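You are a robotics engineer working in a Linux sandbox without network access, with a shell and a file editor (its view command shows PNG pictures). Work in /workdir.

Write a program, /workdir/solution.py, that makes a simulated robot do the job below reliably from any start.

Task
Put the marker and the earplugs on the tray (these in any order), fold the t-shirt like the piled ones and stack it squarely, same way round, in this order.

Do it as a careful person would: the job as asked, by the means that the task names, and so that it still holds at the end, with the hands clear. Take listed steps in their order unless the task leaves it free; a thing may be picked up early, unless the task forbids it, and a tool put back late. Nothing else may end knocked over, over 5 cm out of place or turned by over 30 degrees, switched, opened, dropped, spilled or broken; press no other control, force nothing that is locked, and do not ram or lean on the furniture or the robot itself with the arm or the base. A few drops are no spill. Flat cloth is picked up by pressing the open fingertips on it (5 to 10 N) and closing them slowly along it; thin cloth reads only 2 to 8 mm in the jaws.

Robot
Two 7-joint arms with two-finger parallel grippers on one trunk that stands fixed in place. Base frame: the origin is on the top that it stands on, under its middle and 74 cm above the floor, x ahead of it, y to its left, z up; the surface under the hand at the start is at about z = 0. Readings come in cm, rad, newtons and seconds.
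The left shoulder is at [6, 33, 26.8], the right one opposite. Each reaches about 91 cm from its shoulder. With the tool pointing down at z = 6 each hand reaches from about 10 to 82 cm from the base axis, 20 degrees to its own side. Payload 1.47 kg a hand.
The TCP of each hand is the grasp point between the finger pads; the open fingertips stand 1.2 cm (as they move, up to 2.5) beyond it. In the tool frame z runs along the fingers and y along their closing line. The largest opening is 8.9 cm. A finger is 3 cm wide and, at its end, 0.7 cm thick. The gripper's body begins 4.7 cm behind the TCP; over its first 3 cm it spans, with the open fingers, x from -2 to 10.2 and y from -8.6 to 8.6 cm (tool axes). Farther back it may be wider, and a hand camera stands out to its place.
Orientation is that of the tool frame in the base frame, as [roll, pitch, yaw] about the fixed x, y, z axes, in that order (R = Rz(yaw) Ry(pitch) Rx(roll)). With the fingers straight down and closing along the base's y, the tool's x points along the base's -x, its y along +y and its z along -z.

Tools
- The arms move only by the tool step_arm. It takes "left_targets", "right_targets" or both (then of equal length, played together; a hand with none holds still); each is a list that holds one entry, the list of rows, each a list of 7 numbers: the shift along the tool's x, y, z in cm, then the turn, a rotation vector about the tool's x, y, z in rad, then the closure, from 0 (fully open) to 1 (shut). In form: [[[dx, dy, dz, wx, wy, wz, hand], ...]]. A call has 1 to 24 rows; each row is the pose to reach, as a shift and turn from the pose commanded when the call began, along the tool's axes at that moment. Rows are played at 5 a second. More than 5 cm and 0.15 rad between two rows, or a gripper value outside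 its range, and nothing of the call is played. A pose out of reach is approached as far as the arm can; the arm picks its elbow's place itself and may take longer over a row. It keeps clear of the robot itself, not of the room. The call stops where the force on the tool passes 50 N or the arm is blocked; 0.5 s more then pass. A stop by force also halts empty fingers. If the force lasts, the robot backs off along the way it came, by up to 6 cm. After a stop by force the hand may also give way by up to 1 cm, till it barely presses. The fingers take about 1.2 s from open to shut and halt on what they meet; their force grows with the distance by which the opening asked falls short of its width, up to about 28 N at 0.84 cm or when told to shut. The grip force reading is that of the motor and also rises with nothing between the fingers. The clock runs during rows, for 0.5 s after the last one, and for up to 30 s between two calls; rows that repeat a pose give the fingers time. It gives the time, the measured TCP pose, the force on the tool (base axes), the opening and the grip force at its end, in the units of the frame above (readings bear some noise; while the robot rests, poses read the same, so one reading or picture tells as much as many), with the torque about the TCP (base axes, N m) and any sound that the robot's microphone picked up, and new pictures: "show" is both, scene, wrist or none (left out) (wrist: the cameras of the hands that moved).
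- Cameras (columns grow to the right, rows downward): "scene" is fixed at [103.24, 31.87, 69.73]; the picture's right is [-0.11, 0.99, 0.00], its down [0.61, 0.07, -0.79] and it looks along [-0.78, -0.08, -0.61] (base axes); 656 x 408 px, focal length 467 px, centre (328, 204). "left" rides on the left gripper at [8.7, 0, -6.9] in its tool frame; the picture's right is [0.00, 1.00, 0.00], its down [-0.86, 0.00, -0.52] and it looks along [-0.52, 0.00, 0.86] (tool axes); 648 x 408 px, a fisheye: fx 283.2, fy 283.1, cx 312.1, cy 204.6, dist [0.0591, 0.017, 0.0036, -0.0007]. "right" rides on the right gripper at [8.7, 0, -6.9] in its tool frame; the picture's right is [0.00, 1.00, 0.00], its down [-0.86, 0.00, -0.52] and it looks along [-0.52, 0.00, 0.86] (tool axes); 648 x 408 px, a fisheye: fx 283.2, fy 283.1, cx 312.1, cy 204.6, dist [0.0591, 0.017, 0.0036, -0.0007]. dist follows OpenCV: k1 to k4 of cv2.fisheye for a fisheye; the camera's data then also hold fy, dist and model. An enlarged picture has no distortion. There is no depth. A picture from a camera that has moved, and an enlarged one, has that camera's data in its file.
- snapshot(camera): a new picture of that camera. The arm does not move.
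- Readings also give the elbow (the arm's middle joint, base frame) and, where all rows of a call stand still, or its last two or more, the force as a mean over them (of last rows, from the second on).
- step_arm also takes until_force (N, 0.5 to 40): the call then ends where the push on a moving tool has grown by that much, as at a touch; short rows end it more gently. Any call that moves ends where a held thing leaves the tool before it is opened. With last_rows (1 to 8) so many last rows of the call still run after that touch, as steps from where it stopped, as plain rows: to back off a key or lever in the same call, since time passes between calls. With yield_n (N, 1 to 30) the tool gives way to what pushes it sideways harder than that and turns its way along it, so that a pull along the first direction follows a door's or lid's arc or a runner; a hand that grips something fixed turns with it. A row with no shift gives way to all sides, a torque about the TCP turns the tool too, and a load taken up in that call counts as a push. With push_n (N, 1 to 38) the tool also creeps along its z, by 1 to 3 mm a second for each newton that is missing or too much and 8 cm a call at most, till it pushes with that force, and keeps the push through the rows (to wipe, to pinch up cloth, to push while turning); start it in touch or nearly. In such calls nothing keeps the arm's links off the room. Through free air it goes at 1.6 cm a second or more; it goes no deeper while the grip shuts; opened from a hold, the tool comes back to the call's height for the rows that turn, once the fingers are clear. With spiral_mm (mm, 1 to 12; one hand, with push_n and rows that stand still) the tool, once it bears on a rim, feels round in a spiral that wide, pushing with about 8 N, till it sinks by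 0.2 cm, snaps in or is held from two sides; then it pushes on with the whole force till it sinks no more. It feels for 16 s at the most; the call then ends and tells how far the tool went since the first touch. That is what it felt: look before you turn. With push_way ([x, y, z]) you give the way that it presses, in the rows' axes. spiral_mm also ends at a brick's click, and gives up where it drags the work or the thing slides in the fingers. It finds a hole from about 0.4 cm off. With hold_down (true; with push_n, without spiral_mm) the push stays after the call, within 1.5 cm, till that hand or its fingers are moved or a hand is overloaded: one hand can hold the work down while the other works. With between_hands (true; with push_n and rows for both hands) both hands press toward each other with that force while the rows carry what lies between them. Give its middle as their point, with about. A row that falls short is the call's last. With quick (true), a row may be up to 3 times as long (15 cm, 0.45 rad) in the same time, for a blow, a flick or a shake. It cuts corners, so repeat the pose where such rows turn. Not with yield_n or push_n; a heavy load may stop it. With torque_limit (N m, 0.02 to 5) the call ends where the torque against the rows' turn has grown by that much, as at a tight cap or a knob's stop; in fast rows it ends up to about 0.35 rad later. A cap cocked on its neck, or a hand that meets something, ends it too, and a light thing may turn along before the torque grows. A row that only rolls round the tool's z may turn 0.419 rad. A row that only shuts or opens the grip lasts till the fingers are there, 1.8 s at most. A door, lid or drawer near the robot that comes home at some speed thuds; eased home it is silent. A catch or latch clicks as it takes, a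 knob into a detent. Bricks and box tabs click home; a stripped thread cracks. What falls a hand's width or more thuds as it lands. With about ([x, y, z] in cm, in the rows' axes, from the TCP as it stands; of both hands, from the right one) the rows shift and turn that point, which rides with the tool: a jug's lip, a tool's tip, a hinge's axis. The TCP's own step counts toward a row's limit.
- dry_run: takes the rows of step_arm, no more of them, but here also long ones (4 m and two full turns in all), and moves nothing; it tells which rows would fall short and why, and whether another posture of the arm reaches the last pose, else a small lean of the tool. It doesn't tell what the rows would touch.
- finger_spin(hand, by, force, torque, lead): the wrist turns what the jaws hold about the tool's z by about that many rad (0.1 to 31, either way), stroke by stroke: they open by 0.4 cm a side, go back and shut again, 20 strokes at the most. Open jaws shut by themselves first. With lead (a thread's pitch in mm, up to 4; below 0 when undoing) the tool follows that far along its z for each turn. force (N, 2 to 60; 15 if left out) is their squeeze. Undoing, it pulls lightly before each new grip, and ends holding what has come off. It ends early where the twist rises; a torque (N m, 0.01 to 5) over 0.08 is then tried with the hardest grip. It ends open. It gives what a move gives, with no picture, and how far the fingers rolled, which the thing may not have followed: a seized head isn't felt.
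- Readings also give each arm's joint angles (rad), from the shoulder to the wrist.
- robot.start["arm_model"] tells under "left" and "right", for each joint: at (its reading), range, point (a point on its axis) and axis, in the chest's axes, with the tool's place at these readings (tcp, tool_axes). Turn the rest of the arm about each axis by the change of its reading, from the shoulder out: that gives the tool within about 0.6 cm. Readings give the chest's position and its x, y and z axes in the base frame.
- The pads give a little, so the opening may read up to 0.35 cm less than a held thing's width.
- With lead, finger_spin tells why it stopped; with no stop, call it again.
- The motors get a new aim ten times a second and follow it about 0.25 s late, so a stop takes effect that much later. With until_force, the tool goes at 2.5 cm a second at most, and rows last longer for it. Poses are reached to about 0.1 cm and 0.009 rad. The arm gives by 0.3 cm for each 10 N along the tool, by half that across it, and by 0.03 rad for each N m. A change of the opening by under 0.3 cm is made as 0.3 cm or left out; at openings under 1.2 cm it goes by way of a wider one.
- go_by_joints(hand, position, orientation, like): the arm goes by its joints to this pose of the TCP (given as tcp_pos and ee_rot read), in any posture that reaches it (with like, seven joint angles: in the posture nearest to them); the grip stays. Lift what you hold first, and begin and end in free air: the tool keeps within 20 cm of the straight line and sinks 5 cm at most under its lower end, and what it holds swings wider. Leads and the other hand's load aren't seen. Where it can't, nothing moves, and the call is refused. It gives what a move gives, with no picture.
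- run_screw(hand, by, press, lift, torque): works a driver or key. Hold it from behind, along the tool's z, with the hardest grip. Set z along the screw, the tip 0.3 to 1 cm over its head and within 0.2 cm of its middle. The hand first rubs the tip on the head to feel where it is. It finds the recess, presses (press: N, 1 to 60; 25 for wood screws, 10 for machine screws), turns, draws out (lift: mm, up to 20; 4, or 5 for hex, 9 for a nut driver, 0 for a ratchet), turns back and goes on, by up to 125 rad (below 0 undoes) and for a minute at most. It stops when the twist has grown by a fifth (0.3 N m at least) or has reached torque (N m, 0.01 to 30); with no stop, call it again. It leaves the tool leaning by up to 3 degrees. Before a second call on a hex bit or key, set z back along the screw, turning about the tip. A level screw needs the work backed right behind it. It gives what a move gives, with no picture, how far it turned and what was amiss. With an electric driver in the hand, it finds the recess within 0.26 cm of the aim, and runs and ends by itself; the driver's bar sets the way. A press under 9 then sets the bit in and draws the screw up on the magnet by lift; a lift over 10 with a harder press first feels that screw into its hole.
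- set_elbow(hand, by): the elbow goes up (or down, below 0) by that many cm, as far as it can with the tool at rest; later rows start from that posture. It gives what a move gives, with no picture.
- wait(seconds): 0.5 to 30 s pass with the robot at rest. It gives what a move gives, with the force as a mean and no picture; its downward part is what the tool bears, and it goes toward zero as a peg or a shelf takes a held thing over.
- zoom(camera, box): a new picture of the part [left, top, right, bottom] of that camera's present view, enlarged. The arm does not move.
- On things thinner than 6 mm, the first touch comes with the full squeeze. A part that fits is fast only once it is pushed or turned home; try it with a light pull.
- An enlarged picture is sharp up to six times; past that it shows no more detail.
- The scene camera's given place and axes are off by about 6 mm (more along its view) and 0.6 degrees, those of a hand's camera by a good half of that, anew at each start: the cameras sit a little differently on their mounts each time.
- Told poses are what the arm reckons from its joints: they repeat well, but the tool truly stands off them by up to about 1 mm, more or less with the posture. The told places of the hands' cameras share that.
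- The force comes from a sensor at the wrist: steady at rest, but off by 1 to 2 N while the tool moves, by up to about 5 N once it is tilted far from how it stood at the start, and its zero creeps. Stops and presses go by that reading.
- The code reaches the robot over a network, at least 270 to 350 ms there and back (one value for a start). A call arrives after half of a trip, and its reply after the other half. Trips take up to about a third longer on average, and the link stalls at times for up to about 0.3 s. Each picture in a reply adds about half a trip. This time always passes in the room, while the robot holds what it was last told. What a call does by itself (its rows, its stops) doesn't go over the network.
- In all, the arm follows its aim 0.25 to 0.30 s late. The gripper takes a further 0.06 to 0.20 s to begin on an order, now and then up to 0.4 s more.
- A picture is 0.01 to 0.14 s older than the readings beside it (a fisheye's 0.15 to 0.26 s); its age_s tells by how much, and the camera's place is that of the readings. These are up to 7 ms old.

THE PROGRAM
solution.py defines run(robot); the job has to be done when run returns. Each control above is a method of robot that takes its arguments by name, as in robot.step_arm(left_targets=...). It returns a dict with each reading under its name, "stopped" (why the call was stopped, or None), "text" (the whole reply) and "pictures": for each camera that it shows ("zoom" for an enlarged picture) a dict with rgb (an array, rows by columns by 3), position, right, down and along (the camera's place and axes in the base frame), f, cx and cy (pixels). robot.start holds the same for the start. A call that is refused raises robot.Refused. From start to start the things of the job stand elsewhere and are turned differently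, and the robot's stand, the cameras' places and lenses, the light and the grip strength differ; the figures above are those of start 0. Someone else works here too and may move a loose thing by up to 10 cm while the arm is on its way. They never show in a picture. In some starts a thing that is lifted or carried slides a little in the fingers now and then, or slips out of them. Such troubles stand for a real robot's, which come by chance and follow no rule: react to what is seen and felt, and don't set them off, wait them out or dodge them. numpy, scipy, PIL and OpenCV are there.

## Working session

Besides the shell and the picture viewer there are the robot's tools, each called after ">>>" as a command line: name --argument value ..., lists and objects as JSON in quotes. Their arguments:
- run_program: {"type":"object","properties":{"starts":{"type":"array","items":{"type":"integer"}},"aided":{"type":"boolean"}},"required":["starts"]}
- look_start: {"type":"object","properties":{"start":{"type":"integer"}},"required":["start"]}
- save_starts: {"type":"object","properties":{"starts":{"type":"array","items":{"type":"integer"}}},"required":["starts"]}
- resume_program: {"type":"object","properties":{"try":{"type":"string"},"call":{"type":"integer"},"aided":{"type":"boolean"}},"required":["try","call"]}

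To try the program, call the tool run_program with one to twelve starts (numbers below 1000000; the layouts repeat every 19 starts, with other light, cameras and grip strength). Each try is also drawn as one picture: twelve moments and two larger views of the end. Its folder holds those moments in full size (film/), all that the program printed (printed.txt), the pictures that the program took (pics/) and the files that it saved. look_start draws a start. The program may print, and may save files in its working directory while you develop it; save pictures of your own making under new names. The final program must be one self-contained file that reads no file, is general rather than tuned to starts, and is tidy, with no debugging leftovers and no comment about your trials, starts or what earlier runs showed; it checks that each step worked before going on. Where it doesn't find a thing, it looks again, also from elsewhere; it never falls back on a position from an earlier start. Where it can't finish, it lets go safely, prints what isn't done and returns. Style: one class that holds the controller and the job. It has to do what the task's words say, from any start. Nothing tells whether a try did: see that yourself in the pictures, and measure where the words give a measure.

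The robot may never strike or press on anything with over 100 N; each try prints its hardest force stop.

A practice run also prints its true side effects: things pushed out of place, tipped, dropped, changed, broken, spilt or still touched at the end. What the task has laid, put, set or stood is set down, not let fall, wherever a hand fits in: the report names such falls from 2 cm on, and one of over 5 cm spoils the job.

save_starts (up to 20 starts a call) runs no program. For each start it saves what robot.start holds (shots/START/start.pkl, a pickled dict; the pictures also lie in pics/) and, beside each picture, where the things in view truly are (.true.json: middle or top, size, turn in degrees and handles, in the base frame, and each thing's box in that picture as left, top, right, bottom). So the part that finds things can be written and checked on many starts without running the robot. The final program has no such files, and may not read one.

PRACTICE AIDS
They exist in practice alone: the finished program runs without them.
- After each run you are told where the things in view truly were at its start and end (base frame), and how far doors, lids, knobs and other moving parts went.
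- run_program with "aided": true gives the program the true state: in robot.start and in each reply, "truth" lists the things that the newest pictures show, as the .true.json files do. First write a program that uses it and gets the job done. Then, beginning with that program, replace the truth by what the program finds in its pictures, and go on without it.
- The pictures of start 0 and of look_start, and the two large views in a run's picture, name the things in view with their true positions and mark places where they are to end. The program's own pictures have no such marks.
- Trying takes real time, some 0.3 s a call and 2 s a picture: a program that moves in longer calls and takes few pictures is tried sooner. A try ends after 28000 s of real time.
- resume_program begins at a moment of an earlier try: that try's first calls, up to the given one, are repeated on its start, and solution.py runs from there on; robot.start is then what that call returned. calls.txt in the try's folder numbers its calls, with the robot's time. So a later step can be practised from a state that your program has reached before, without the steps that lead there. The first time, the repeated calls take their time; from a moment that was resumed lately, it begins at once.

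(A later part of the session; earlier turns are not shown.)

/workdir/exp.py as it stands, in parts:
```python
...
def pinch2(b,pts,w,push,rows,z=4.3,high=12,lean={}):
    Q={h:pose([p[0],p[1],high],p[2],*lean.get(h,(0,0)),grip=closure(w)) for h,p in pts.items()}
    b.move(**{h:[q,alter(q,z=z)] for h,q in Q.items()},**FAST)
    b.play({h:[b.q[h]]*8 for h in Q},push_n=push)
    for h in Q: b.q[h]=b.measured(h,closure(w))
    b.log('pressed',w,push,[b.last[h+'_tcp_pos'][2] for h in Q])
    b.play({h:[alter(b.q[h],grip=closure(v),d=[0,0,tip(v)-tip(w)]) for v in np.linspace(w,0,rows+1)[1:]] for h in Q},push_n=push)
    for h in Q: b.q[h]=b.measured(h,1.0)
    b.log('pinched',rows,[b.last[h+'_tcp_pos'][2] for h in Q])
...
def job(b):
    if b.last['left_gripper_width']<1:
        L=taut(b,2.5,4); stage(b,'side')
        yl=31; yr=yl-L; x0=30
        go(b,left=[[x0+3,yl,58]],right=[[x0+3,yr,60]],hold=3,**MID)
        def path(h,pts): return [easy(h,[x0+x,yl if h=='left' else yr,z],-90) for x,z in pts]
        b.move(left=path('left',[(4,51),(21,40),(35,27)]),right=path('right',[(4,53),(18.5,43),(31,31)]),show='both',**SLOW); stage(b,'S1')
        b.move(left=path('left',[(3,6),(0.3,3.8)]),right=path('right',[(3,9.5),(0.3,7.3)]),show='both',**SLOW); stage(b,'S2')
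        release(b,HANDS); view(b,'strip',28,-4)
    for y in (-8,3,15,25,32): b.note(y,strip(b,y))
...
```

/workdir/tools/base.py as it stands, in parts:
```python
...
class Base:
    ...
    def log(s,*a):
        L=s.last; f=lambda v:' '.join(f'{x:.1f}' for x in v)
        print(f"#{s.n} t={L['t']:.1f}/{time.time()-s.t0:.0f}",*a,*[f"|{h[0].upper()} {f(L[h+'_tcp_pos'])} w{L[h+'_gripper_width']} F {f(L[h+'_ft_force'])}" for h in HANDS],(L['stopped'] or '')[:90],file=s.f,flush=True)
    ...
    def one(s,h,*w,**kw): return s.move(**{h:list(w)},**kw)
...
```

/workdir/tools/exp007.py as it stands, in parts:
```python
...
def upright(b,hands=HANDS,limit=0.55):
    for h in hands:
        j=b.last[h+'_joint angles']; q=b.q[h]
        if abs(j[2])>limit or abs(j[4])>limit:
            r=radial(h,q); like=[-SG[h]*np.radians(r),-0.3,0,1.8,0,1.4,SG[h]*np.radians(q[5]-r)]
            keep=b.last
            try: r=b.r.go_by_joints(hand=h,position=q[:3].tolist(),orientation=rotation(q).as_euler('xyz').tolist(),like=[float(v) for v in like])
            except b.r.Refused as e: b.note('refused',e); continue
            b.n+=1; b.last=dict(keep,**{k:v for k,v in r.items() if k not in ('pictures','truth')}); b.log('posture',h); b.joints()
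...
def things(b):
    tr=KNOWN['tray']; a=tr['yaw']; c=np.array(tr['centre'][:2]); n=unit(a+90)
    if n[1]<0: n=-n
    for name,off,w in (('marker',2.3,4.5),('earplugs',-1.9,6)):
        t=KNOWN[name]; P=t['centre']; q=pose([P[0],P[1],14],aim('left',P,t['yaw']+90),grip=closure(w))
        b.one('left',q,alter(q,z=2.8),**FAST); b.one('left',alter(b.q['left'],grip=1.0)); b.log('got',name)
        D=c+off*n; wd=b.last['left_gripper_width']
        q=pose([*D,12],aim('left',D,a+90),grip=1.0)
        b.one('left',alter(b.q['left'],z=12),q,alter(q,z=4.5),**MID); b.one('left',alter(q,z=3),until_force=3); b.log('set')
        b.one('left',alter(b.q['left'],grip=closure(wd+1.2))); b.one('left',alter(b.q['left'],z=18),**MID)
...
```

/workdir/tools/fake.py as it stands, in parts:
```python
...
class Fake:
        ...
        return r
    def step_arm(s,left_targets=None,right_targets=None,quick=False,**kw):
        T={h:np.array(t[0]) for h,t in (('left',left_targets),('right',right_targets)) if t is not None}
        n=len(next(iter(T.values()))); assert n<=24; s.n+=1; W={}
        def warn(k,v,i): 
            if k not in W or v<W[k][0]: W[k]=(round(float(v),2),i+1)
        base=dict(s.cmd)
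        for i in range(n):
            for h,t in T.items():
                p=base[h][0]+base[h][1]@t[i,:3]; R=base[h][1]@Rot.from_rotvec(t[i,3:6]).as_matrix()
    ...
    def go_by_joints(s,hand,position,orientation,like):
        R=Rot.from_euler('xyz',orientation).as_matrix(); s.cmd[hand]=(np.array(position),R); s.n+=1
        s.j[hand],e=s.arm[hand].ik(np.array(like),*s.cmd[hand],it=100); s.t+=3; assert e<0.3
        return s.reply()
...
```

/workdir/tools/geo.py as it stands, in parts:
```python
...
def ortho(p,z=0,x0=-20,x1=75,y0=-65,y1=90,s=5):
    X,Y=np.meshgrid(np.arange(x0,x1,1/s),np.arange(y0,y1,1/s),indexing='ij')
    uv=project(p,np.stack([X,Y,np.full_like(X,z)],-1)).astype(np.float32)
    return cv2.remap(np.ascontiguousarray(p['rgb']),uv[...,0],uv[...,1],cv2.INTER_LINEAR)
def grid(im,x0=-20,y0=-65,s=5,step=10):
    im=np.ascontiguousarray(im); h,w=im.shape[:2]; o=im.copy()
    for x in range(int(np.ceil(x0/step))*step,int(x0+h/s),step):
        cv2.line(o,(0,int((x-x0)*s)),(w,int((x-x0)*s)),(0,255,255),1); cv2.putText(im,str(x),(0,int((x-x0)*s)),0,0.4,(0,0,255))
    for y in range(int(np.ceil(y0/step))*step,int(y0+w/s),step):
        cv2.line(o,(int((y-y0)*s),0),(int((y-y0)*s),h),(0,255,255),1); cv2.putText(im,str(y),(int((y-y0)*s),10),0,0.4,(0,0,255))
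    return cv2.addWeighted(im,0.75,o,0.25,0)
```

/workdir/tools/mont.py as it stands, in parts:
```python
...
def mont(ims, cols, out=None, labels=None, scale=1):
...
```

View /workdir/view/a.png

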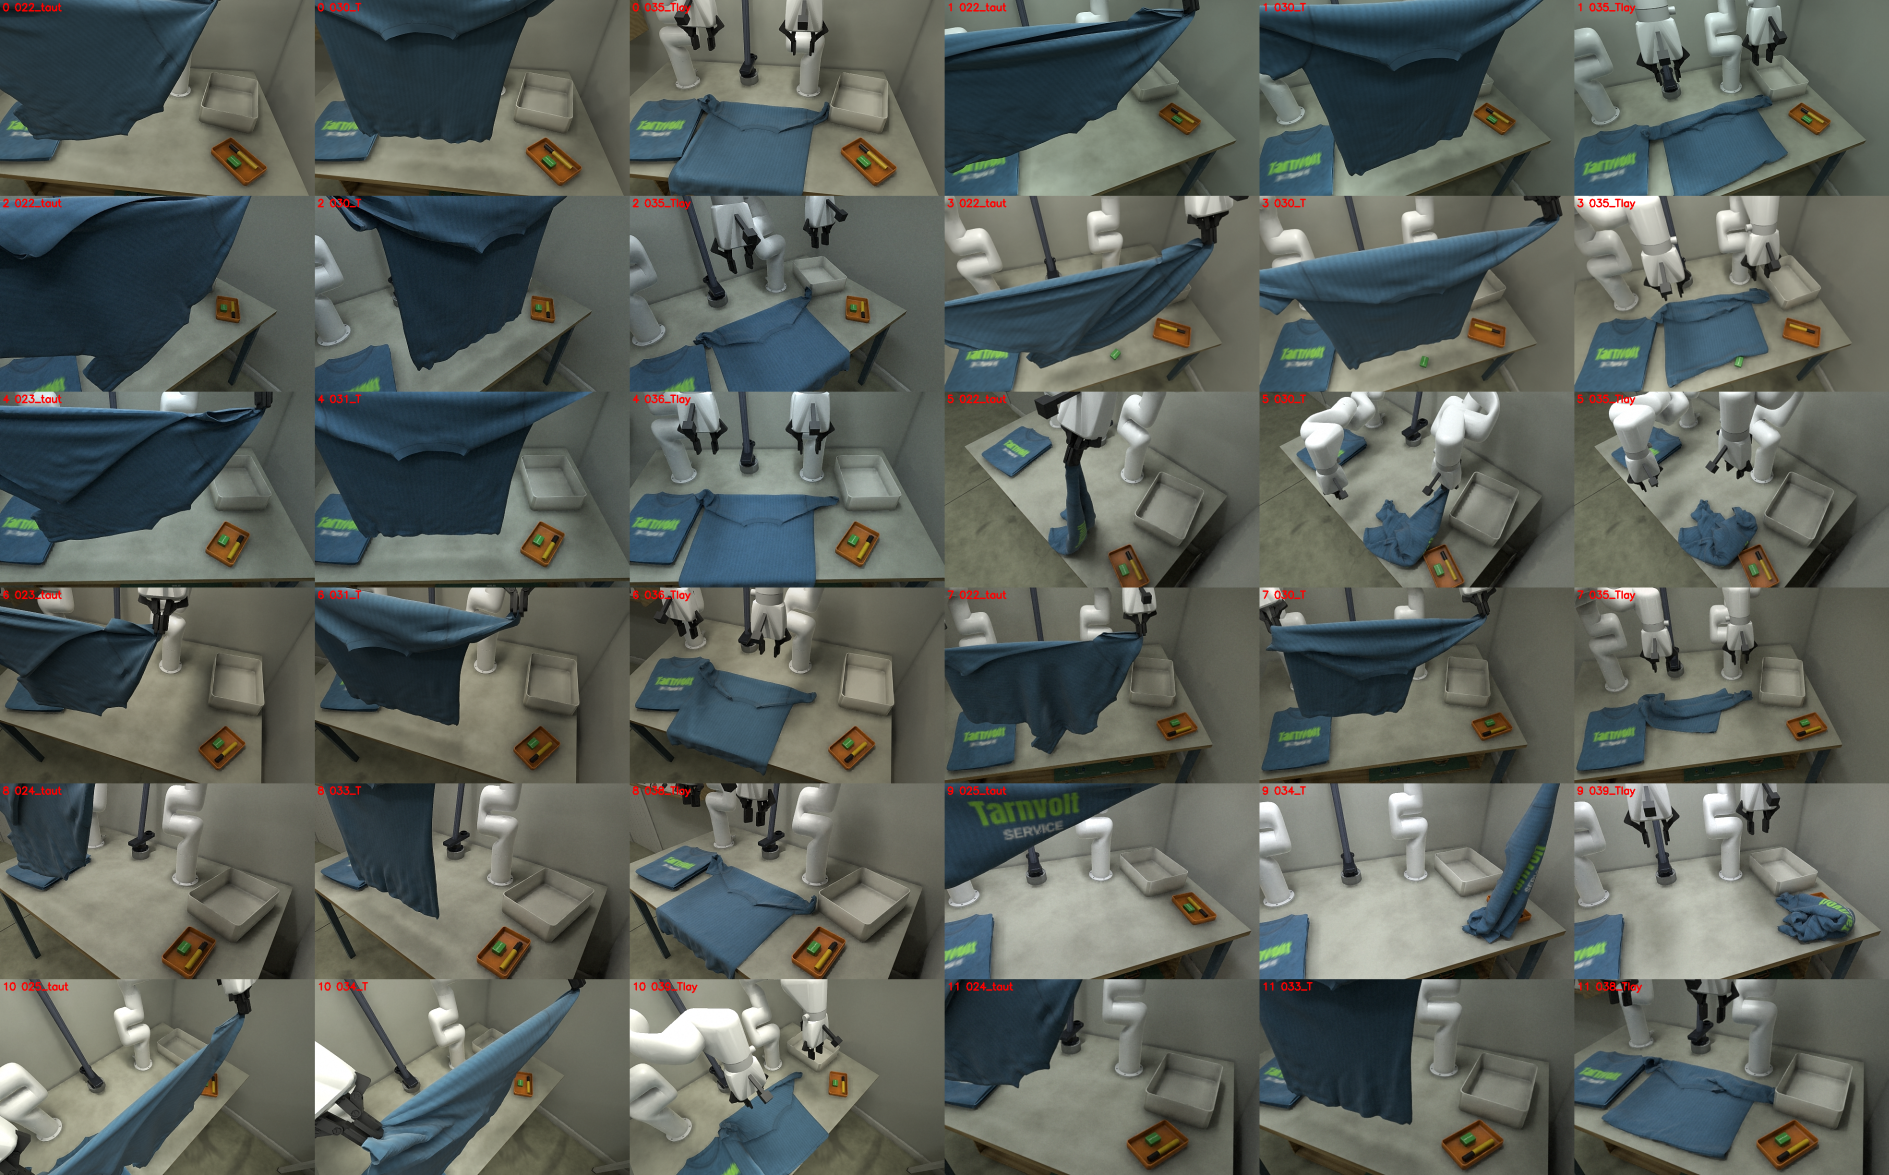

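```bash
cd /workdir && cat > /tmp/f.py <<'E'
import sys,glob,pickle; sys.path.insert(0,'/workdir/tools')
from geo import *; from mont import *
ims=[];L=[]
for k in range(12):
    f=glob.glob(f'runs/007_start{k}/*free.pkl')[0]; d=pickle.load(open(f,'rb'))
    im=grid(ortho(d['pictures']['right'],0.5,18,68,-30,48,6)[:,:,::-1],18,-30,6)
    t=[t for t in d['truth'] if 'own_corners' in t][0]
    for i,c in enumerate(t['own_corners']): cv2.circle(im,(int((c[1]+30)*6),int((c[0]-18)*6)),4,(0,0,255) if i==3 else (0,255,255),-1)
    ims.append(im); L.append(k)
mont(ims,4,'view/a.png',L)
E
python3 /tmp/f.py; for k in 0 1 2 3 4 6 7 8 10 11; do grep "taut H\| T H" runs/007_start$k/log.txt; done
```

```text
    taut H,S [[51.0, -24.3, 55.7], [59.6, -19.1, 58.8], [54.0, 38.8, 59.2], [53.1, -12.4, 10.7]] N [56.0, 22.1, 24.8] 0.13
    T H,S [[54.1, -10.0, 12.8], [52.1, 32.4, 12.9], [53.7, 48.9, 65.9], [53.5, -17.5, 63.8]] N [54.8, 15.1, 50.0] 0.13
    taut H,S [[49.5, -29.6, 34.6], [56.9, -21.9, 56.0], [54.3, 37.8, 58.7], [53.9, -23.4, 25.1]] N [55.5, 11.6, 31.3] 0.12
    T H,S [[55.0, -7.9, 11.1], [51.5, 37.1, 11.8], [54.0, 50.6, 65.5], [54.1, -18.9, 64.4]] N [57.4, 15.7, 51.7] 0.12
    taut H,S [[50.7, -21.8, 41.2], [59.8, -18.5, 55.3], [54.4, 38.6, 58.3], [55.6, -10.5, 7.3]] N [54.3, 22.0, 24.3] 0.11
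    T H,S [[53.1, -11.6, 14.1], [52.7, 31.6, 13.9], [54.3, 49.4, 64.7], [53.5, -18.0, 63.4]] N [55.3, 14.3, 49.6] 0.13
    taut H,S [[53.2, -28.4, 54.4], [58.6, -5.6, 31.3], [54.2, 42.2, 58.9], [53.3, -8.4, 11.0]] N [54.4, 26.7, 23.4] 0.14
    T H,S [[55.1, -12.8, 13.2], [53.2, 32.1, 12.3], [54.6, 46.4, 65.8], [53.8, -20.4, 63.4]] N [55.8, 11.9, 50.1] 0.13
    taut H,S [[53.2, -27.9, 57.5], [56.7, -7.3, 32.7], [54.0, 41.8, 57.5], [54.3, -13.2, 12.1]] N [54.3, 22.0, 24.2] 0.1
    T H,S [[54.5, -15.6, 14.0], [53.3, 28.1, 13.0], [54.2, 45.5, 64.2], [54.3, -22.3, 63.6]] N [54.9, 9.8, 48.5] 0.12
    taut H,S [[49.4, -24.4, 47.5], [57.3, -7.7, 31.9], [54.1, 40.2, 59.0], [54.1, -10.9, 10.7]] N [55.4, 23.4, 24.3] 0.12
    T H,S [[53.2, -11.4, 13.6], [52.7, 33.6, 12.5], [54.4, 48.8, 65.7], [57.8, -16.5, 62.7]] N [55.5, 15.0, 49.2] 0.13
    taut H,S [[45.3, -26.8, 28.3], [57.2, -19.4, 51.1], [54.4, 38.2, 58.5], [55.2, 3.3, 2.1]] N [54.4, 25.4, 23.4] 0.12
    T H,S [[51.5, -13.7, 30.8], [52.8, 19.2, 23.4], [54.4, 46.5, 65.4], [55.9, -14.6, 64.3]] N [57.7, 13.4, 47.7] 0.12
    taut H,S [[52.1, -24.2, 55.9], [56.0, -9.1, 34.0], [55.0, 39.2, 58.5], [55.3, -15.0, 13.3]] N [55.4, 19.2, 26.1] 0.11
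    T H,S [[53.0, -6.9, 11.4], [52.5, 36.2, 12.2], [54.6, 51.3, 65.1], [52.0, -20.2, 63.7]] N [55.1, 15.4, 51.3] 0.13
    taut H,S [[50.0, -25.2, 35.9], [57.4, -18.7, 48.4], [53.5, 38.8, 57.6], [53.6, -5.5, 3.3]] N [53.7, 24.9, 22.7] 0.1
    T H,S [[53.1, -25.0, 26.6], [51.7, 19.3, 18.6], [54.0, 44.5, 63.9], [56.7, -21.2, 60.2]] N [54.4, 10.8, 45.0] 0.13
    taut H,S [[51.6, -25.7, 55.9], [57.1, -10.6, 35.4], [54.1, 39.6, 58.8], [54.4, -14.9, 14.3]] N [55.8, 19.5, 27.2] 0.11
    T H,S [[53.1, -6.3, 10.2], [52.4, 37.3, 12.2], [54.2, 50.8, 65.3], [52.3, -19.7, 63.7]] N [56.0, 15.9, 51.5] 0.13
```

View /workdir/view/a.png

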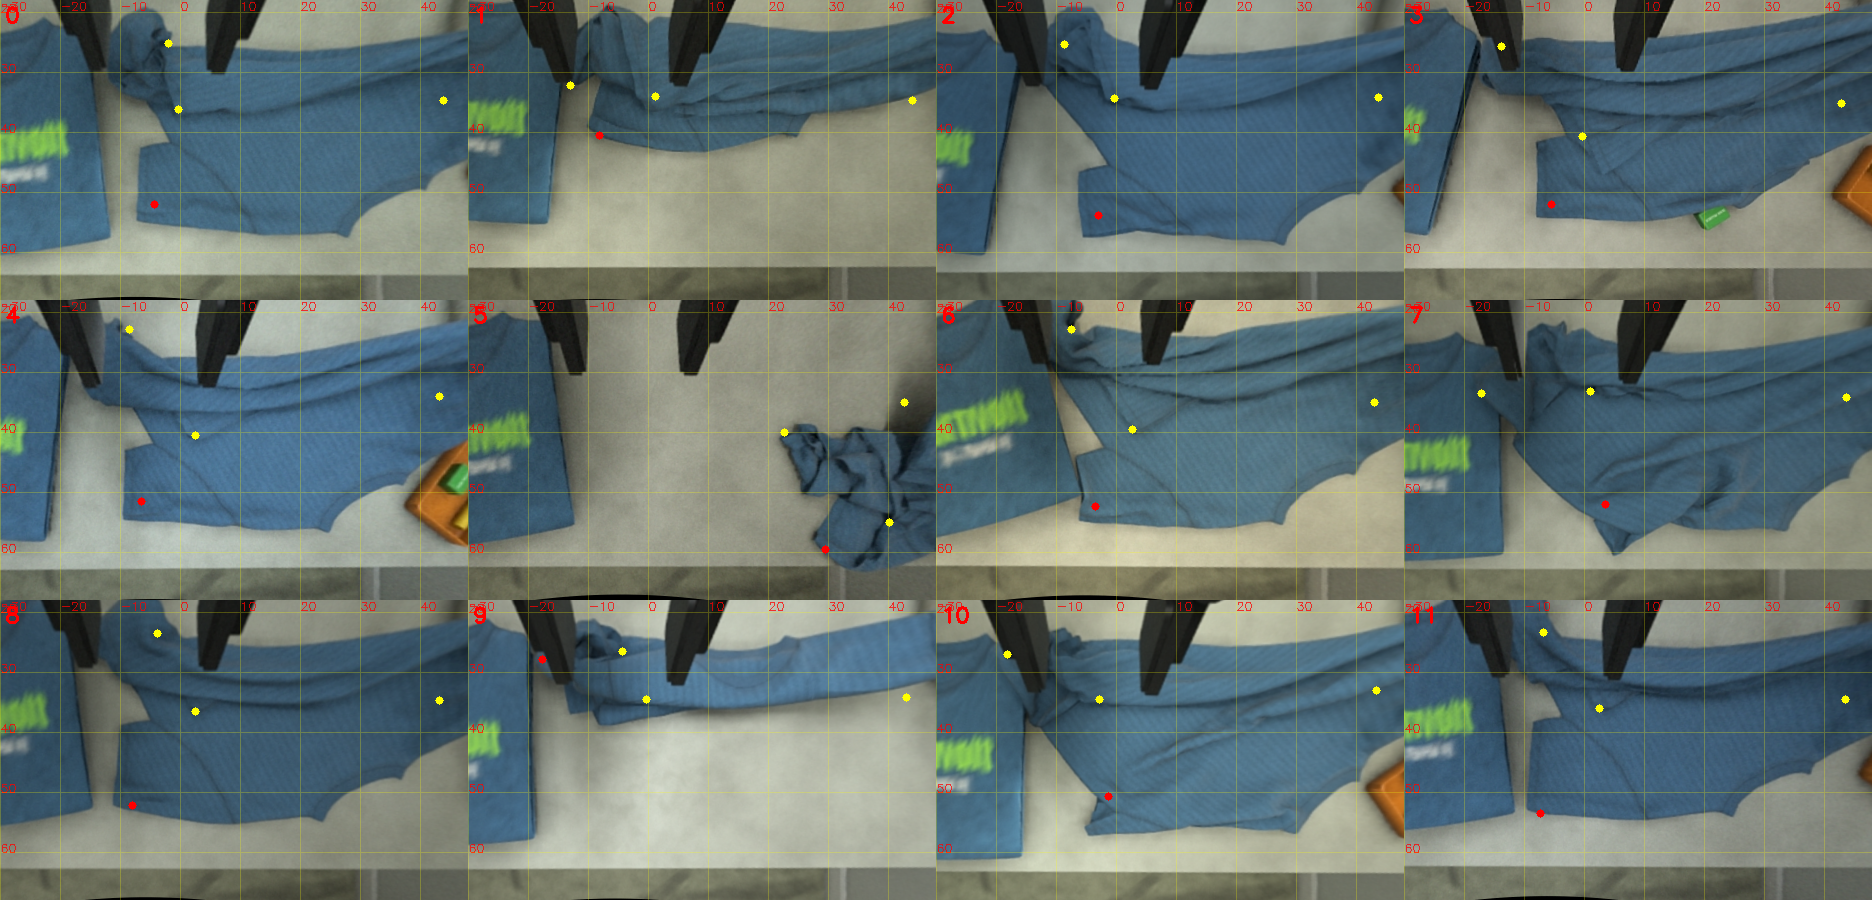

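```bash
mkdir -p /workdir/src && cd /workdir && cat > src/core.py <<'E'
"""Put the marker and the earplugs on the tray, then fold the t-shirt onto the pile.

The shirt is taken by both sleeve tips, laid out face up, folded in half, and then laid
on the pile in a to-and-fro sweep that turns both of its sides under.
Lengths are in cm and angles in degrees, in the base frame.
"""
import cv2
import numpy as np
from scipy import ndimage
from scipy.spatial.transform import Rotation

HANDS = ('left', 'right')
SIDE = {'left': 1, 'right': -1}
SHOULDER = {'left': np.array([6.0, 33.0]), 'right': np.array([6.0, -33.0])}
OPENING = 8.9
TOUCH = 2.4                       # height of the TCP when the fingertips meet the table

# Longest shift (cm) and turn (rad) of one row.
FAST, BRISK, SLOW, CREEP = (11, 0.4), (7, 0.3), (4.5, 0.14), (1, 0.14)

# The table as a map: one cell per CELL cm, rows along x and columns along y.
CELL = 0.2
MAP = np.stack(np.meshgrid(np.arange(10, 72, CELL), np.arange(-62, 82, CELL), indexing='ij'), -1)

# Size of the things, and how far across the tray each is put.
THINGS = {'earplugs': {'width': 3.2, 'across': -1.9}, 'marker': {'width': 1.7, 'across': 2.3}}
BODY_WIDTH = 49.0                 # of the spread shirt
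HEM_TO_FOLD = 33.3
PILE_TOP = 4.0
PILE_SIZE = np.array([34.0, 27.0])


def unit(azimuth):
    return np.array([np.cos(np.radians(azimuth)), np.sin(np.radians(azimuth))])


def azimuth(vector):
    return float(np.degrees(np.arctan2(vector[1], vector[0])))


def wrap(angle, period=360):
    return (angle + period / 2) % period - period / 2


def axes(angle):
    """Rows: the direction of that azimuth and the one to its left."""
    return np.array([unit(angle), unit(angle + 90)])


def radial(hand, point):
    return azimuth(np.asarray(point[:2]) - SHOULDER[hand])


def reach(hand, point):
    return float(np.linalg.norm(np.asarray(point[:2]) - SHOULDER[hand]))


def spin_along(hand, point, angle):
    """The handier of the two spins in which the jaws close across that direction."""
    return radial(hand, point) + wrap(angle - radial(hand, point), 180)


def pose(point, spin=0.0, lean=0.0, toward=None, width=0.0):
    """A hand's pose: x, y, z, lean of the fingers (2), azimuth of the camera side, opening."""
    return np.array([*point, *(lean * unit(spin if toward is None else toward)), spin, width], float)


def changed(old, point=None, by=(0, 0, 0), z=None, width=None):
    new = old.copy()
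    new[:3] = (old[:3] if point is None else point) + np.asarray(by)
    new[2] = new[2] if z is None else z
    new[6] = old[6] if width is None else width
    return new


def rotation(hand_pose):
    lean = Rotation.from_rotvec([hand_pose[4], -hand_pose[3], 0], degrees=True)
    return lean * Rotation.from_euler('xz', [180, hand_pose[5]], degrees=True)


def easy_pose(hand, point, spin, width=0.0):
    """The pose at that point with the least lean that keeps the arm well within its range."""
    leans = np.arange(-50, 116.0)
    sin, cos = np.sin(np.radians(leans)), np.cos(np.radians(leans))
    out = reach(hand, point) - 24.7 * sin - 7.6 * cos
    up = point[2] - 26.8 + 24.7 * cos - 7.6 * sin
    span = np.hypot(out, up)
    bend = np.arccos(np.clip((29.8 ** 2 + span ** 2 - 35.1 ** 2) / (2 * 29.8 * span), -1, 1))
    elbow_back = np.degrees(np.arctan2(up, out) + bend) - 90
    cost = (0.5 * (leans / 30) ** 2 + np.maximum(span - 56, 0) ** 2 / 3
            + np.maximum(20 - span, 0) ** 2 / 3 + np.maximum(elbow_back - 18, 0) ** 2 / 15)
    return pose(point, spin, leans[cost.argmin()], radial(hand, point), width)


def finger_length(width):
    """How far the fingertips stand beyond the TCP at that opening."""
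    return np.sqrt(5.5 ** 2 - (width / 2 - 0.9) ** 2) - 3.0


def project(picture, points):
    """Columns and rows of base-frame points in a hand camera's fisheye picture."""
    offset = points - picture['position']
    x, y, z = (offset @ picture[axis] for axis in ('right', 'down', 'along'))
    off_axis = np.hypot(x, y) + 1e-9
    theta = np.arctan2(off_axis, z)
    scale = theta * np.polyval([*picture['dist'][::-1], 1], theta ** 2) / off_axis
    columns = np.where(theta < 1.08, picture['cx'] + picture['f'] * scale * x, -10)
    return columns.astype(np.float32), (picture['cy'] + picture['fy'] * scale * y).astype(np.float32)


def level(height):
    """The map's cells as points at that height."""
    return np.dstack([MAP, np.full(MAP.shape[:2], height)])


def tints(picture):
    """Per pixel: log of blue over red, of green over red, and of green."""
    red, green, blue = cv2.split(np.log(cv2.GaussianBlur(picture['rgb'].astype(np.float32), (0, 0), 0.7) + 2))
    return np.dstack([blue - red, green - red, green])


def blobs(mask, least_area, join=0.0):
    """The connected parts of a map mask, largest first; parts within `join` cm count as one."""
    grown = ndimage.binary_dilation(mask, iterations=round(join / 2 / CELL)) if join else mask
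    labels, _ = ndimage.label(grown)
    areas = np.bincount(labels[mask], minlength=1) * CELL ** 2
    return [mask & (labels == k) for k in np.argsort(-areas) if areas[k] >= least_area]


def rectangle(points):
    """Centre, azimuth of the long side, length and width of the least rectangle round the points."""
    centre, (a, b), angle = cv2.minAreaRect(points.astype(np.float32))
    return np.array(centre), wrap(angle if a >= b else angle + 90, 180), max(a, b), min(a, b)


def within(points, centre, angle, size):
    return (np.abs((points - centre) @ axes(angle).T) <= np.asarray(size) / 2).all(-1)


def middle(points, angle):
    """The middle of the points' extent, along and across that direction."""
    return np.percentile(points @ axes(angle).T, [2, 98], axis=0).mean(0) @ axes(angle)


def corner(points, direction):
    """The cloth's outermost tip in that direction, and the direction from there into the cloth."""
    depth = points @ direction
    tip = points[depth.argmax()]
    tip = points[(depth > depth.max() - 0.3) & (np.linalg.norm(points - tip, axis=1) < 1.5)].mean(0)
    inward = points[np.linalg.norm(points - tip, axis=1) < 5].mean(0) - tip
    return tip, inward / np.linalg.norm(inward)


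class Job:
    def __init__(self, robot):
        self.robot = robot
        self.state = robot.start
        self.pictures = {}
        self.table_tint = {}
        self.poses = {}
        for hand in HANDS:
            self.poses[hand] = self.measured_pose(hand, self.jaws(hand))
        self.tray = None
        self.pile = None

    # ------------------------------------------------------------------ motion

    def jaws(self, hand):
        return self.state[hand + '_gripper_width']

    def measured_pose(self, hand, width):
        point = self.state[hand + '_tcp_pos']
        turn = Rotation.from_euler('xyz', self.state[hand + '_ee_rot'])
        fingers = turn.apply([0, 0, 1])
        lean = np.degrees(np.arccos(np.clip(-fingers[2], -1, 1))) * unit(azimuth(fingers))
        upright = Rotation.from_rotvec([lean[1], -lean[0], 0], degrees=True).inv() * turn
        near = self.poses[hand][5] if hand in self.poses else radial(hand, point)
        return np.array([*point, *lean, near + wrap(azimuth(upright.apply([1, 0, 0])) - near), width])

    def play(self, paths, show=None, **options):
        """Play one pose per row; tells whether the hands got to the end."""
        count = len(next(iter(paths.values())))
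        chunks = np.array_split(np.arange(count), -(-count // 24))
        for chunk in chunks:
            for hand, path in paths.items():
                origin, back = self.poses[hand][:3], rotation(self.poses[hand]).inv()
                options[hand + '_targets'] = [[
                    [*back.apply(path[i][:3] - origin).tolist(), *(back * rotation(path[i])).as_rotvec().tolist(),
                     float(np.clip(1 - path[i][6] / OPENING, 0, 1))] for i in chunk]]
            if show and chunk is chunks[-1]:
                options['show'] = show
            self.state = self.robot.step_arm(**options)
            self.pictures.update(self.state.get('pictures') or {})
            arrived = not self.state['stopped']
            for hand, path in paths.items():
                goal = path[chunk[-1]]
                real = self.measured_pose(hand, goal[6])
                near = (np.linalg.norm(real[:3] - goal[:3]) < 1.5
                        and (rotation(real).inv() * rotation(goal)).magnitude() < 0.1)
                self.poses[hand] = goal.copy() if near and not self.state['stopped'] else real
                arrived = arrived and near
            if not arrived:
                return False
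        return True

    def move(self, goals, pace=FAST, rest=0, **options):
        """Move the hands in step through their poses (one, or a list), then rest for some rows."""
        ways = {hand: [self.poses[hand], *np.reshape(way, (-1, 7))] for hand, way in goals.items()}
        legs = max(len(way) for way in ways.values())
        ways = {hand: way + way[-1:] * (legs - len(way)) for hand, way in ways.items()}
        paths = {hand: [] for hand in ways}
        for leg in range(1, legs):
            rows = 1
            for way in ways.values():
                turns = [rotation(between) for between in np.linspace(way[leg - 1], way[leg], 9)]
                turn = 8 * max((a.inv() * b).magnitude() for a, b in zip(turns, turns[1:]))
                shift = np.linalg.norm(way[leg][:3] - way[leg - 1][:3])
                rows = max(rows, int(np.ceil(shift / pace[0])), int(np.ceil(turn / pace[1])))
            for hand, way in ways.items():
                paths[hand] += list(np.linspace(way[leg - 1], way[leg], rows + 1)[1:])
        if pace[0] > 5:
            options['quick'] = True
        return self.play({hand: path + path[-1:] * rest for hand, path in paths.items()}, **options)

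    def glide(self, hand, points, spin=None):
        """Easy poses along straight lines through the points, turning evenly to the spin."""
        start = self.poses[hand]
        corners = np.array([start[:3], *points], float)
        stops = [p for a, b in zip(corners, corners[1:]) for p in ((a + b) / 2, b)]
        spins = np.linspace(start[5], start[5] if spin is None else spin, len(stops) + 1)[1:]
        return [easy_pose(hand, point, turn, start[6]) for point, turn in zip(stops, spins)]

    def carry(self, goals, pace=BRISK, **options):
        """Move with cloth in the jaws."""
        self.move(goals, pace, **options)
        if self.state['stopped'] or not all(self.holds(hand) for hand in goals if self.poses[hand][6] == 0):
            raise RuntimeError('the shirt was lost or held back on the way')

    def holds(self, hand):
        return self.poses[hand][6] == 0 and self.jaws(hand) > 0.06

    def straighten(self, hands, limit=0.55):
        """Bring an arm whose elbow has swung aside back to its upright posture."""
        for hand in hands:
            joints, now = self.state[hand + '_joint angles'], self.poses[hand]
            if max(abs(joints[2]), abs(joints[4])) < limit:
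                continue
            out = radial(hand, now)
            like = [-SIDE[hand] * np.radians(out), -0.3, 0, 1.8, 0, 1.4, SIDE[hand] * np.radians(now[5] - out)]
            try:
                self.state = self.robot.go_by_joints(
                    hand=hand, position=now[:3].tolist(), orientation=rotation(now).as_euler('xyz').tolist(),
                    like=[float(angle) for angle in like])
            except self.robot.Refused:
                continue

    # ------------------------------------------------------------------ vision

    def look(self, height=41, **places):
        """Take a picture of the table from above each named hand's place."""
        self.move({hand: pose([*place, height], 0, 10, width=max(self.poses[hand][6], 4))
                   for hand, place in places.items()}, rest=1, show='wrist')
        self.straighten(places)

    def see(self, hand, points):
        """What the hand's latest picture shows at these points, as a mask for each kind of thing."""
        picture = self.pictures[hand]
        columns, rows = project(picture, points)
        found = cv2.remap(tints(picture), columns, rows, cv2.INTER_LINEAR, borderValue=(np.nan,) * 3)
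        below = rows - picture['cy'] - 18
        found[(below > 0) & (np.abs(columns - picture['cx']) < 45 + 12 * self.poses[hand][6] + 0.7 * below)] = np.nan
        seen = np.isfinite(found[..., 0])
        if hand not in self.table_tint:
            self.table_tint[hand] = np.median(found[seen & (points[..., 0] < 58) & (np.abs(points[..., 1] - 10) < 62)], axis=0)
        blue, green, light = np.moveaxis(found - self.table_tint[hand], -1, 0)
        return {'seen': seen,
                'cloth': (blue > 0.3) & (green > 0.17) & (green < blue + 0.05),
                'print': (green > 0.17) & (blue < green - 0.4) & (light > -0.6),
                'tray': (green < -0.36) & (blue < -0.6),
                'marker': (green > -0.33) & (green < 0.05) & (blue < -0.6),
                'earplugs': (green > 0.2) & (blue < green - 0.12) & (blue > -0.45),
                'dark': (light < -1.1) & (blue > -0.5)}

    def search(self, hand, finder, places, name):
        """Look from one place after another until the finder finds its thing."""
        for place in places:
            self.look(**{hand: place})
            found = finder(hand)
            if found is not None:
                return found
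        raise RuntimeError(f'the {name} was not found')

    def find_tray(self, hand):
        for part in blobs(self.see(hand, level(2.8))['tray'], 50, join=3):
            centre, angle, length, width = rectangle(MAP[part])
            if 15 < length < 20 and 9.5 < width < 13.5:
                return centre, angle
        return None

    def find_earplugs(self, hand):
        masks = self.see(hand, level(1.2))
        away_from_cloth = ndimage.distance_transform_edt(~ndimage.binary_opening(masks['cloth'], iterations=3)) * CELL > 1
        for part in blobs(masks['earplugs'] & away_from_cloth, 4, join=1.2):
            centre, angle, length, width = rectangle(MAP[part])
            if 3.5 < length < 7 and 2 < width < 5.5:
                return centre, angle
        return None

    def find_marker(self, hand):
        masks = self.see(hand, level(0.9))
        for part in blobs(ndimage.binary_opening(masks['marker'], iterations=2), 6):
            centre, angle, length, width = rectangle(MAP[part])
            if 6.5 < length < 10.5 and width < 3:
                ends = [sign * unit(angle) for sign in (1, -1)]
                cap = max(ends, key=lambda end: masks['dark'][within(MAP, centre + 6.3 * end, angle, (3, 1.2))].sum())
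                return centre + 2 * cap, angle
        return None

    def find_pile(self, hand):
        """Middle of the top shirt's print, and the azimuth from its collar to its fold."""
        masks = self.see(hand, level(PILE_TOP))
        for part in blobs(ndimage.binary_opening(ndimage.binary_fill_holes(masks['cloth'] | masks['print']), iterations=2), 700):
            _, angle, length, width = rectangle(MAP[part])
            letters = MAP[part & masks['print']]
            if part.sum() * CELL ** 2 > 0.85 * length * width and length < 40 and len(letters) * CELL ** 2 > 20:
                return middle(letters, angle), angle
        return None
E
cat > /tmp/v1.py <<'E'
import sys,glob,pickle,time; sys.path.insert(0,'/workdir/src'); sys.path.insert(0,'/workdir/tools')
from core import *; from mont import mont
class R: start=pickle.load(open('/workdir/shots/0/start.pkl','rb'))
ims=[]
for k in range(12):
    d=pickle.load(open(f'/workdir/runs/007_start{k}/001_start.pkl','rb')); j=Job(R); j.pictures=d['pictures']
    T={('pile' if 'folded' in t['name'] and t['centre'][2]>2 else t['name']):t for t in d['truth']}
    out=[]
    t0=time.time()
    for n,h in (('tray','left'),('earplugs','left'),('marker','left'),('marker','right'),('pile','right')):
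        f=getattr(j,'find_'+n)(h)
        if f is None or n not in T: out.append(f'{n} None'); continue
        e=f[0]-T[n]['centre'][:2]
        if n=='pile': e=axes(T[n]['yaw']-90)@e
        out.append(f"{n} {e.round(1)} {wrap(f[1]-T[n]['yaw']+(90 if n=='pile' else 0),180):.1f}")
    print(k,' | '.join(out),round(time.time()-t0,1))
    if k<4:
      for h in HANDS:
        m=j.see(h,level(1.5)); im=np.zeros(MAP.shape[:2]+(3,),np.uint8)
        for n,c in (('seen',(90,90,90)),('dark',(0,0,0)),('cloth',(255,100,0)),('earplugs',(0,160,0)),('print',(150,255,150)),('tray',(0,100,255)),('marker',(0,255,255))): im[m[n]]=c
        ims.append(im)
mont(ims,2,'/workdir/view/a.png')
E
python3 /tmp/v1.py
```

```text
0 tray [0.9 0.4] -3.2 | earplugs [-0.8  0.8] -4.1 | marker [-1.9  1.4] -3.4 | marker [ 2.2 -0.3] -4.2 | pile [ 2.1 -0.3] -4.0 0.2
1 tray [0.4 0.1] -0.3 | earplugs [0.3 0. ] 0.7 | marker [ 0.6 -0.5] -2.0 | marker [0.3 0.6] 1.0 | pile None 0.2
2 tray [-0.3 -0.5] 0.6 | earplugs [-0.   0.1] -0.3 | marker [-0.  -0.2] 0.3 | marker [0.4 0.2] 0.1 | pile [ 2.2 -0. ] 0.1 0.2
3 tray [ 0.2 -0.1] -1.2 | earplugs [-0.2 -0.2] 4.0 | marker [-0.5 -0.4] -1.4 | marker [ 0.7 -0. ] -1.5 | pile None 0.2
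4 tray [0.2 0. ] -1.3 | earplugs [-0.4  0.2] -2.5 | marker [-1.2  0.8] -1.9 | marker [ 0.6 -0.3] -1.5 | pile [ 2.2 -0.2] -0.5 0.2
5 tray [-0.  -0.2] -0.1 | earplugs None | marker [-0.3 -0.1] -1.1 | marker [-0.1  0.4] -0.4 | pile [2.  0.3] -0.8 0.2
6 tray [ 0.  -0.3] -0.3 | earplugs [0.2 0.6] -1.1 | marker [0.4 0.6] -0.2 | marker [-0.4 -0. ] -0.2 | pile [1.5 0.2] -0.7 0.2
7 tray [ 0.2 -0.6] -0.7 | earplugs [-0.3 -0.3] -0.7 | marker [-0.7  0.1] -0.8 | marker [0.8 0.3] -1.7 | pile [1.9 0.3] -2.0 0.2
8 tray [0.4 0.3] -0.6 | earplugs [-0.2  0.5] -0.3 | marker [-0.4  1.1] -1.7 | marker [ 0.4 -0.3] -0.4 | pile [ 1.6 -0.7] -2.1 0.2
9 tray [ 0.5 -0.5] 1.0 | earplugs [ 0.6 -0.1] -1.4 | marker [ 0.6 -0.3] 0.5 | marker [ 0.7 -0. ] 0.5 | pile [ 2.3 -0.1] -0.2 0.2
10 tray [ 0.5 -0.1] -2.4 | earplugs [-0.2  0.1] -2.6 | marker [-1.6  0.4] -2.7 | marker [2.9 0.3] -3.1 | pile [2.8 0. ] -3.5 0.2
11 tray [0.  0.1] -0.2 | earplugs [-0.   0.3] -0.7 | marker [-0.1  0.3] -0.2 | marker [ 0.5 -0. ] 0.3 | pile [ 2.  -0.1] -1.3 0.2
```

View /workdir/view/a.png

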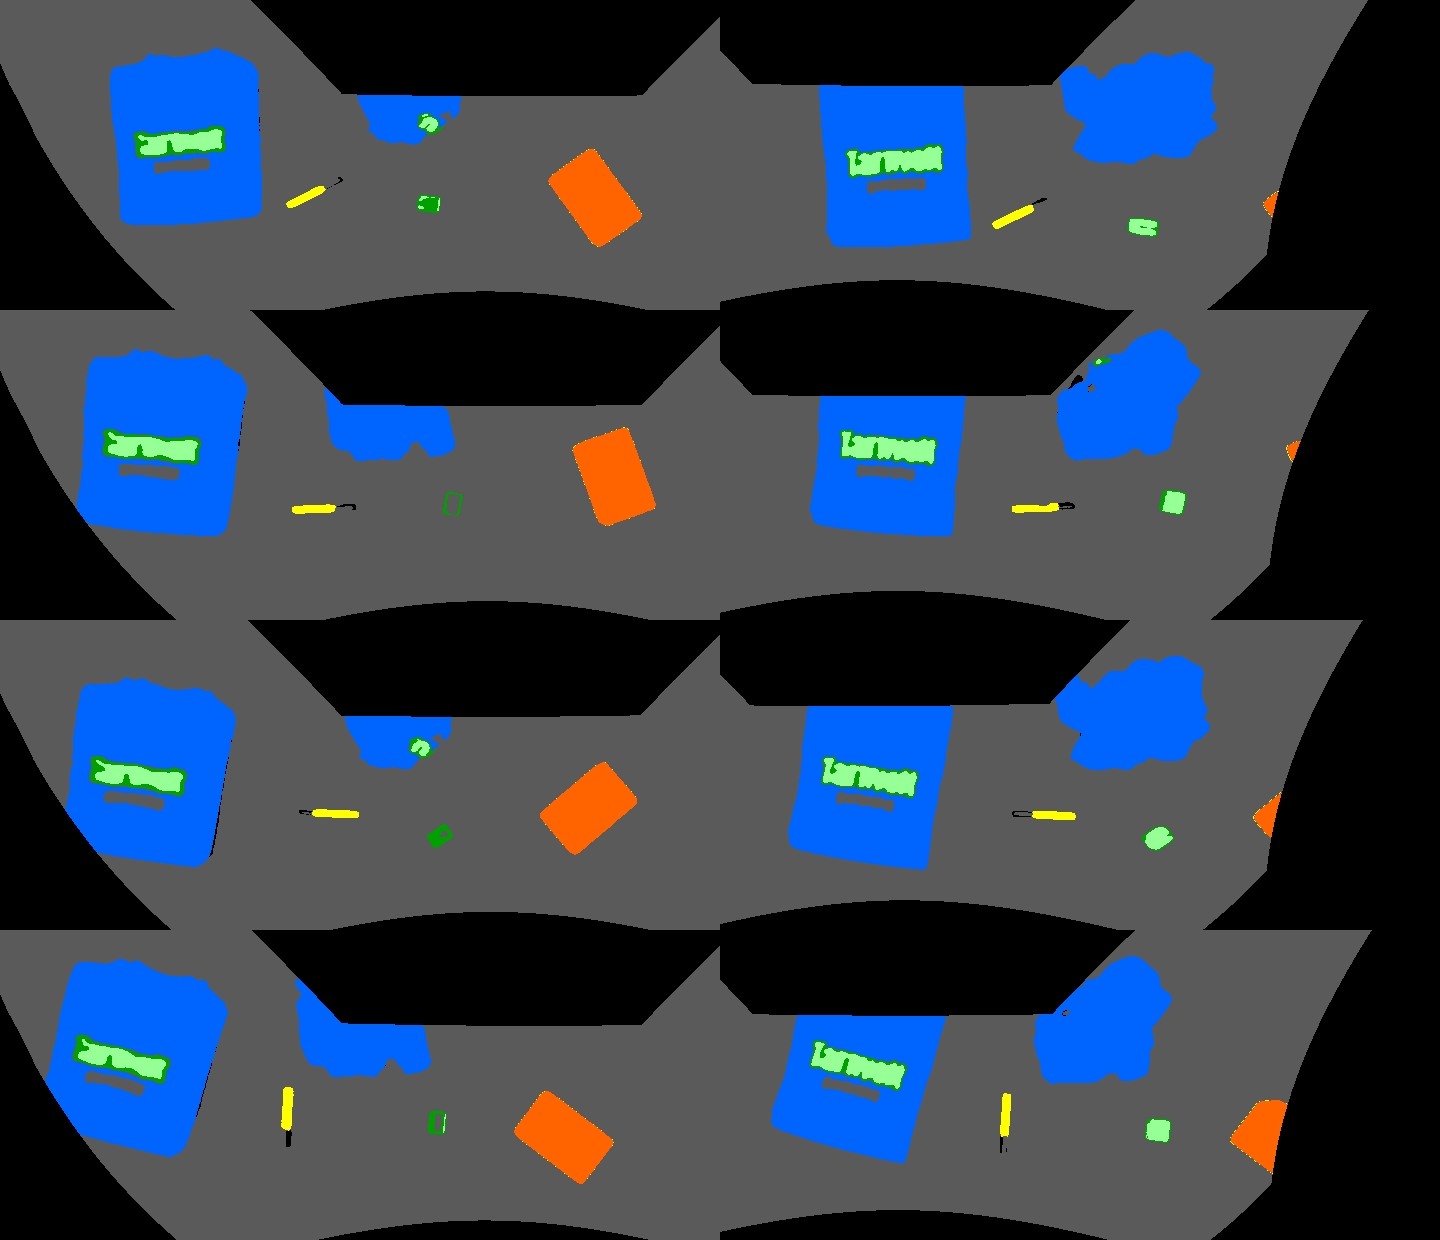

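```bash
cd /workdir && cat > /tmp/v2.py <<'E'
import sys,glob,pickle,time; sys.path.insert(0,'/workdir/src'); sys.path.insert(0,'/workdir/tools')
from core import *; from mont import mont
class R: start=pickle.load(open('/workdir/shots/0/start.pkl','rb'))
ims=[]
for k in range(12):
    d=pickle.load(open(f'/workdir/runs/007_start{k}/001_start.pkl','rb')); j=Job(R); j.pictures=d['pictures']
    T={t['name']:t for t in d['truth']}; p=d['pictures']['left']; j.see('left',level(1))
    u,v=project(p,np.array([T['earplugs']['centre']])); u=int(u[0]); v=int(v[0])
    ims.append(cv2.resize(p['rgb'][v-25:v+25,u-25:u+25,::-1],None,fx=5,fy=5,interpolation=cv2.INTER_CUBIC))
    t=(tints(p)-j.table_tint['left'])[v-6:v+7,u-6:u+7].reshape(-1,3); print(k,np.percentile(t,[10,50,90],axis=0).T.round(2).tolist())
    if k==0:
        t=(tints(p)-j.table_tint['left']); print('table green',np.percentile(t[100:200,330:370,1],[0,1,99,100]))
mont(ims,6,'/workdir/view/a.png')
E
python3 /tmp/v2.py
```

```text
0 [[0.01, 0.05, 0.06], [0.11, 0.35, 0.45], [0.12, 0.3, 0.42]]
table green [-0.02243677 -0.01216161  0.27612069  0.3866249 ]
1 [[0.08, 0.11, 0.13], [0.02, 0.05, 0.14], [0.6, 0.67, 0.7]]
2 [[0.07, 0.08, 0.09], [0.17, 0.24, 0.3], [0.4, 0.47, 0.55]]
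3 [[0.04, 0.07, 0.08], [0.15, 0.18, 0.42], [0.08, 0.52, 0.57]]
4 [[0.02, 0.06, 0.09], [0.0, 0.05, 0.18], [0.52, 0.61, 0.64]]
5 [[0.05, 0.06, 0.08], [-0.04, -0.01, 0.11], [0.51, 0.66, 0.66]]
6 [[0.07, 0.08, 0.14], [0.05, 0.11, 0.17], [0.52, 0.59, 0.63]]
7 [[0.03, 0.05, 0.06], [0.3, 0.44, 0.48], [0.06, 0.29, 0.41]]
8 [[0.04, 0.06, 0.08], [0.23, 0.34, 0.42], [0.26, 0.36, 0.48]]
9 [[0.07, 0.08, 0.09], [0.13, 0.21, 0.29], [0.36, 0.43, 0.5]]
10 [[0.08, 0.11, 0.12], [-0.01, 0.0, 0.08], [0.61, 0.64, 0.65]]
11 [[0.04, 0.05, 0.06], [0.28, 0.44, 0.48], [0.3, 0.31, 0.44]]
```

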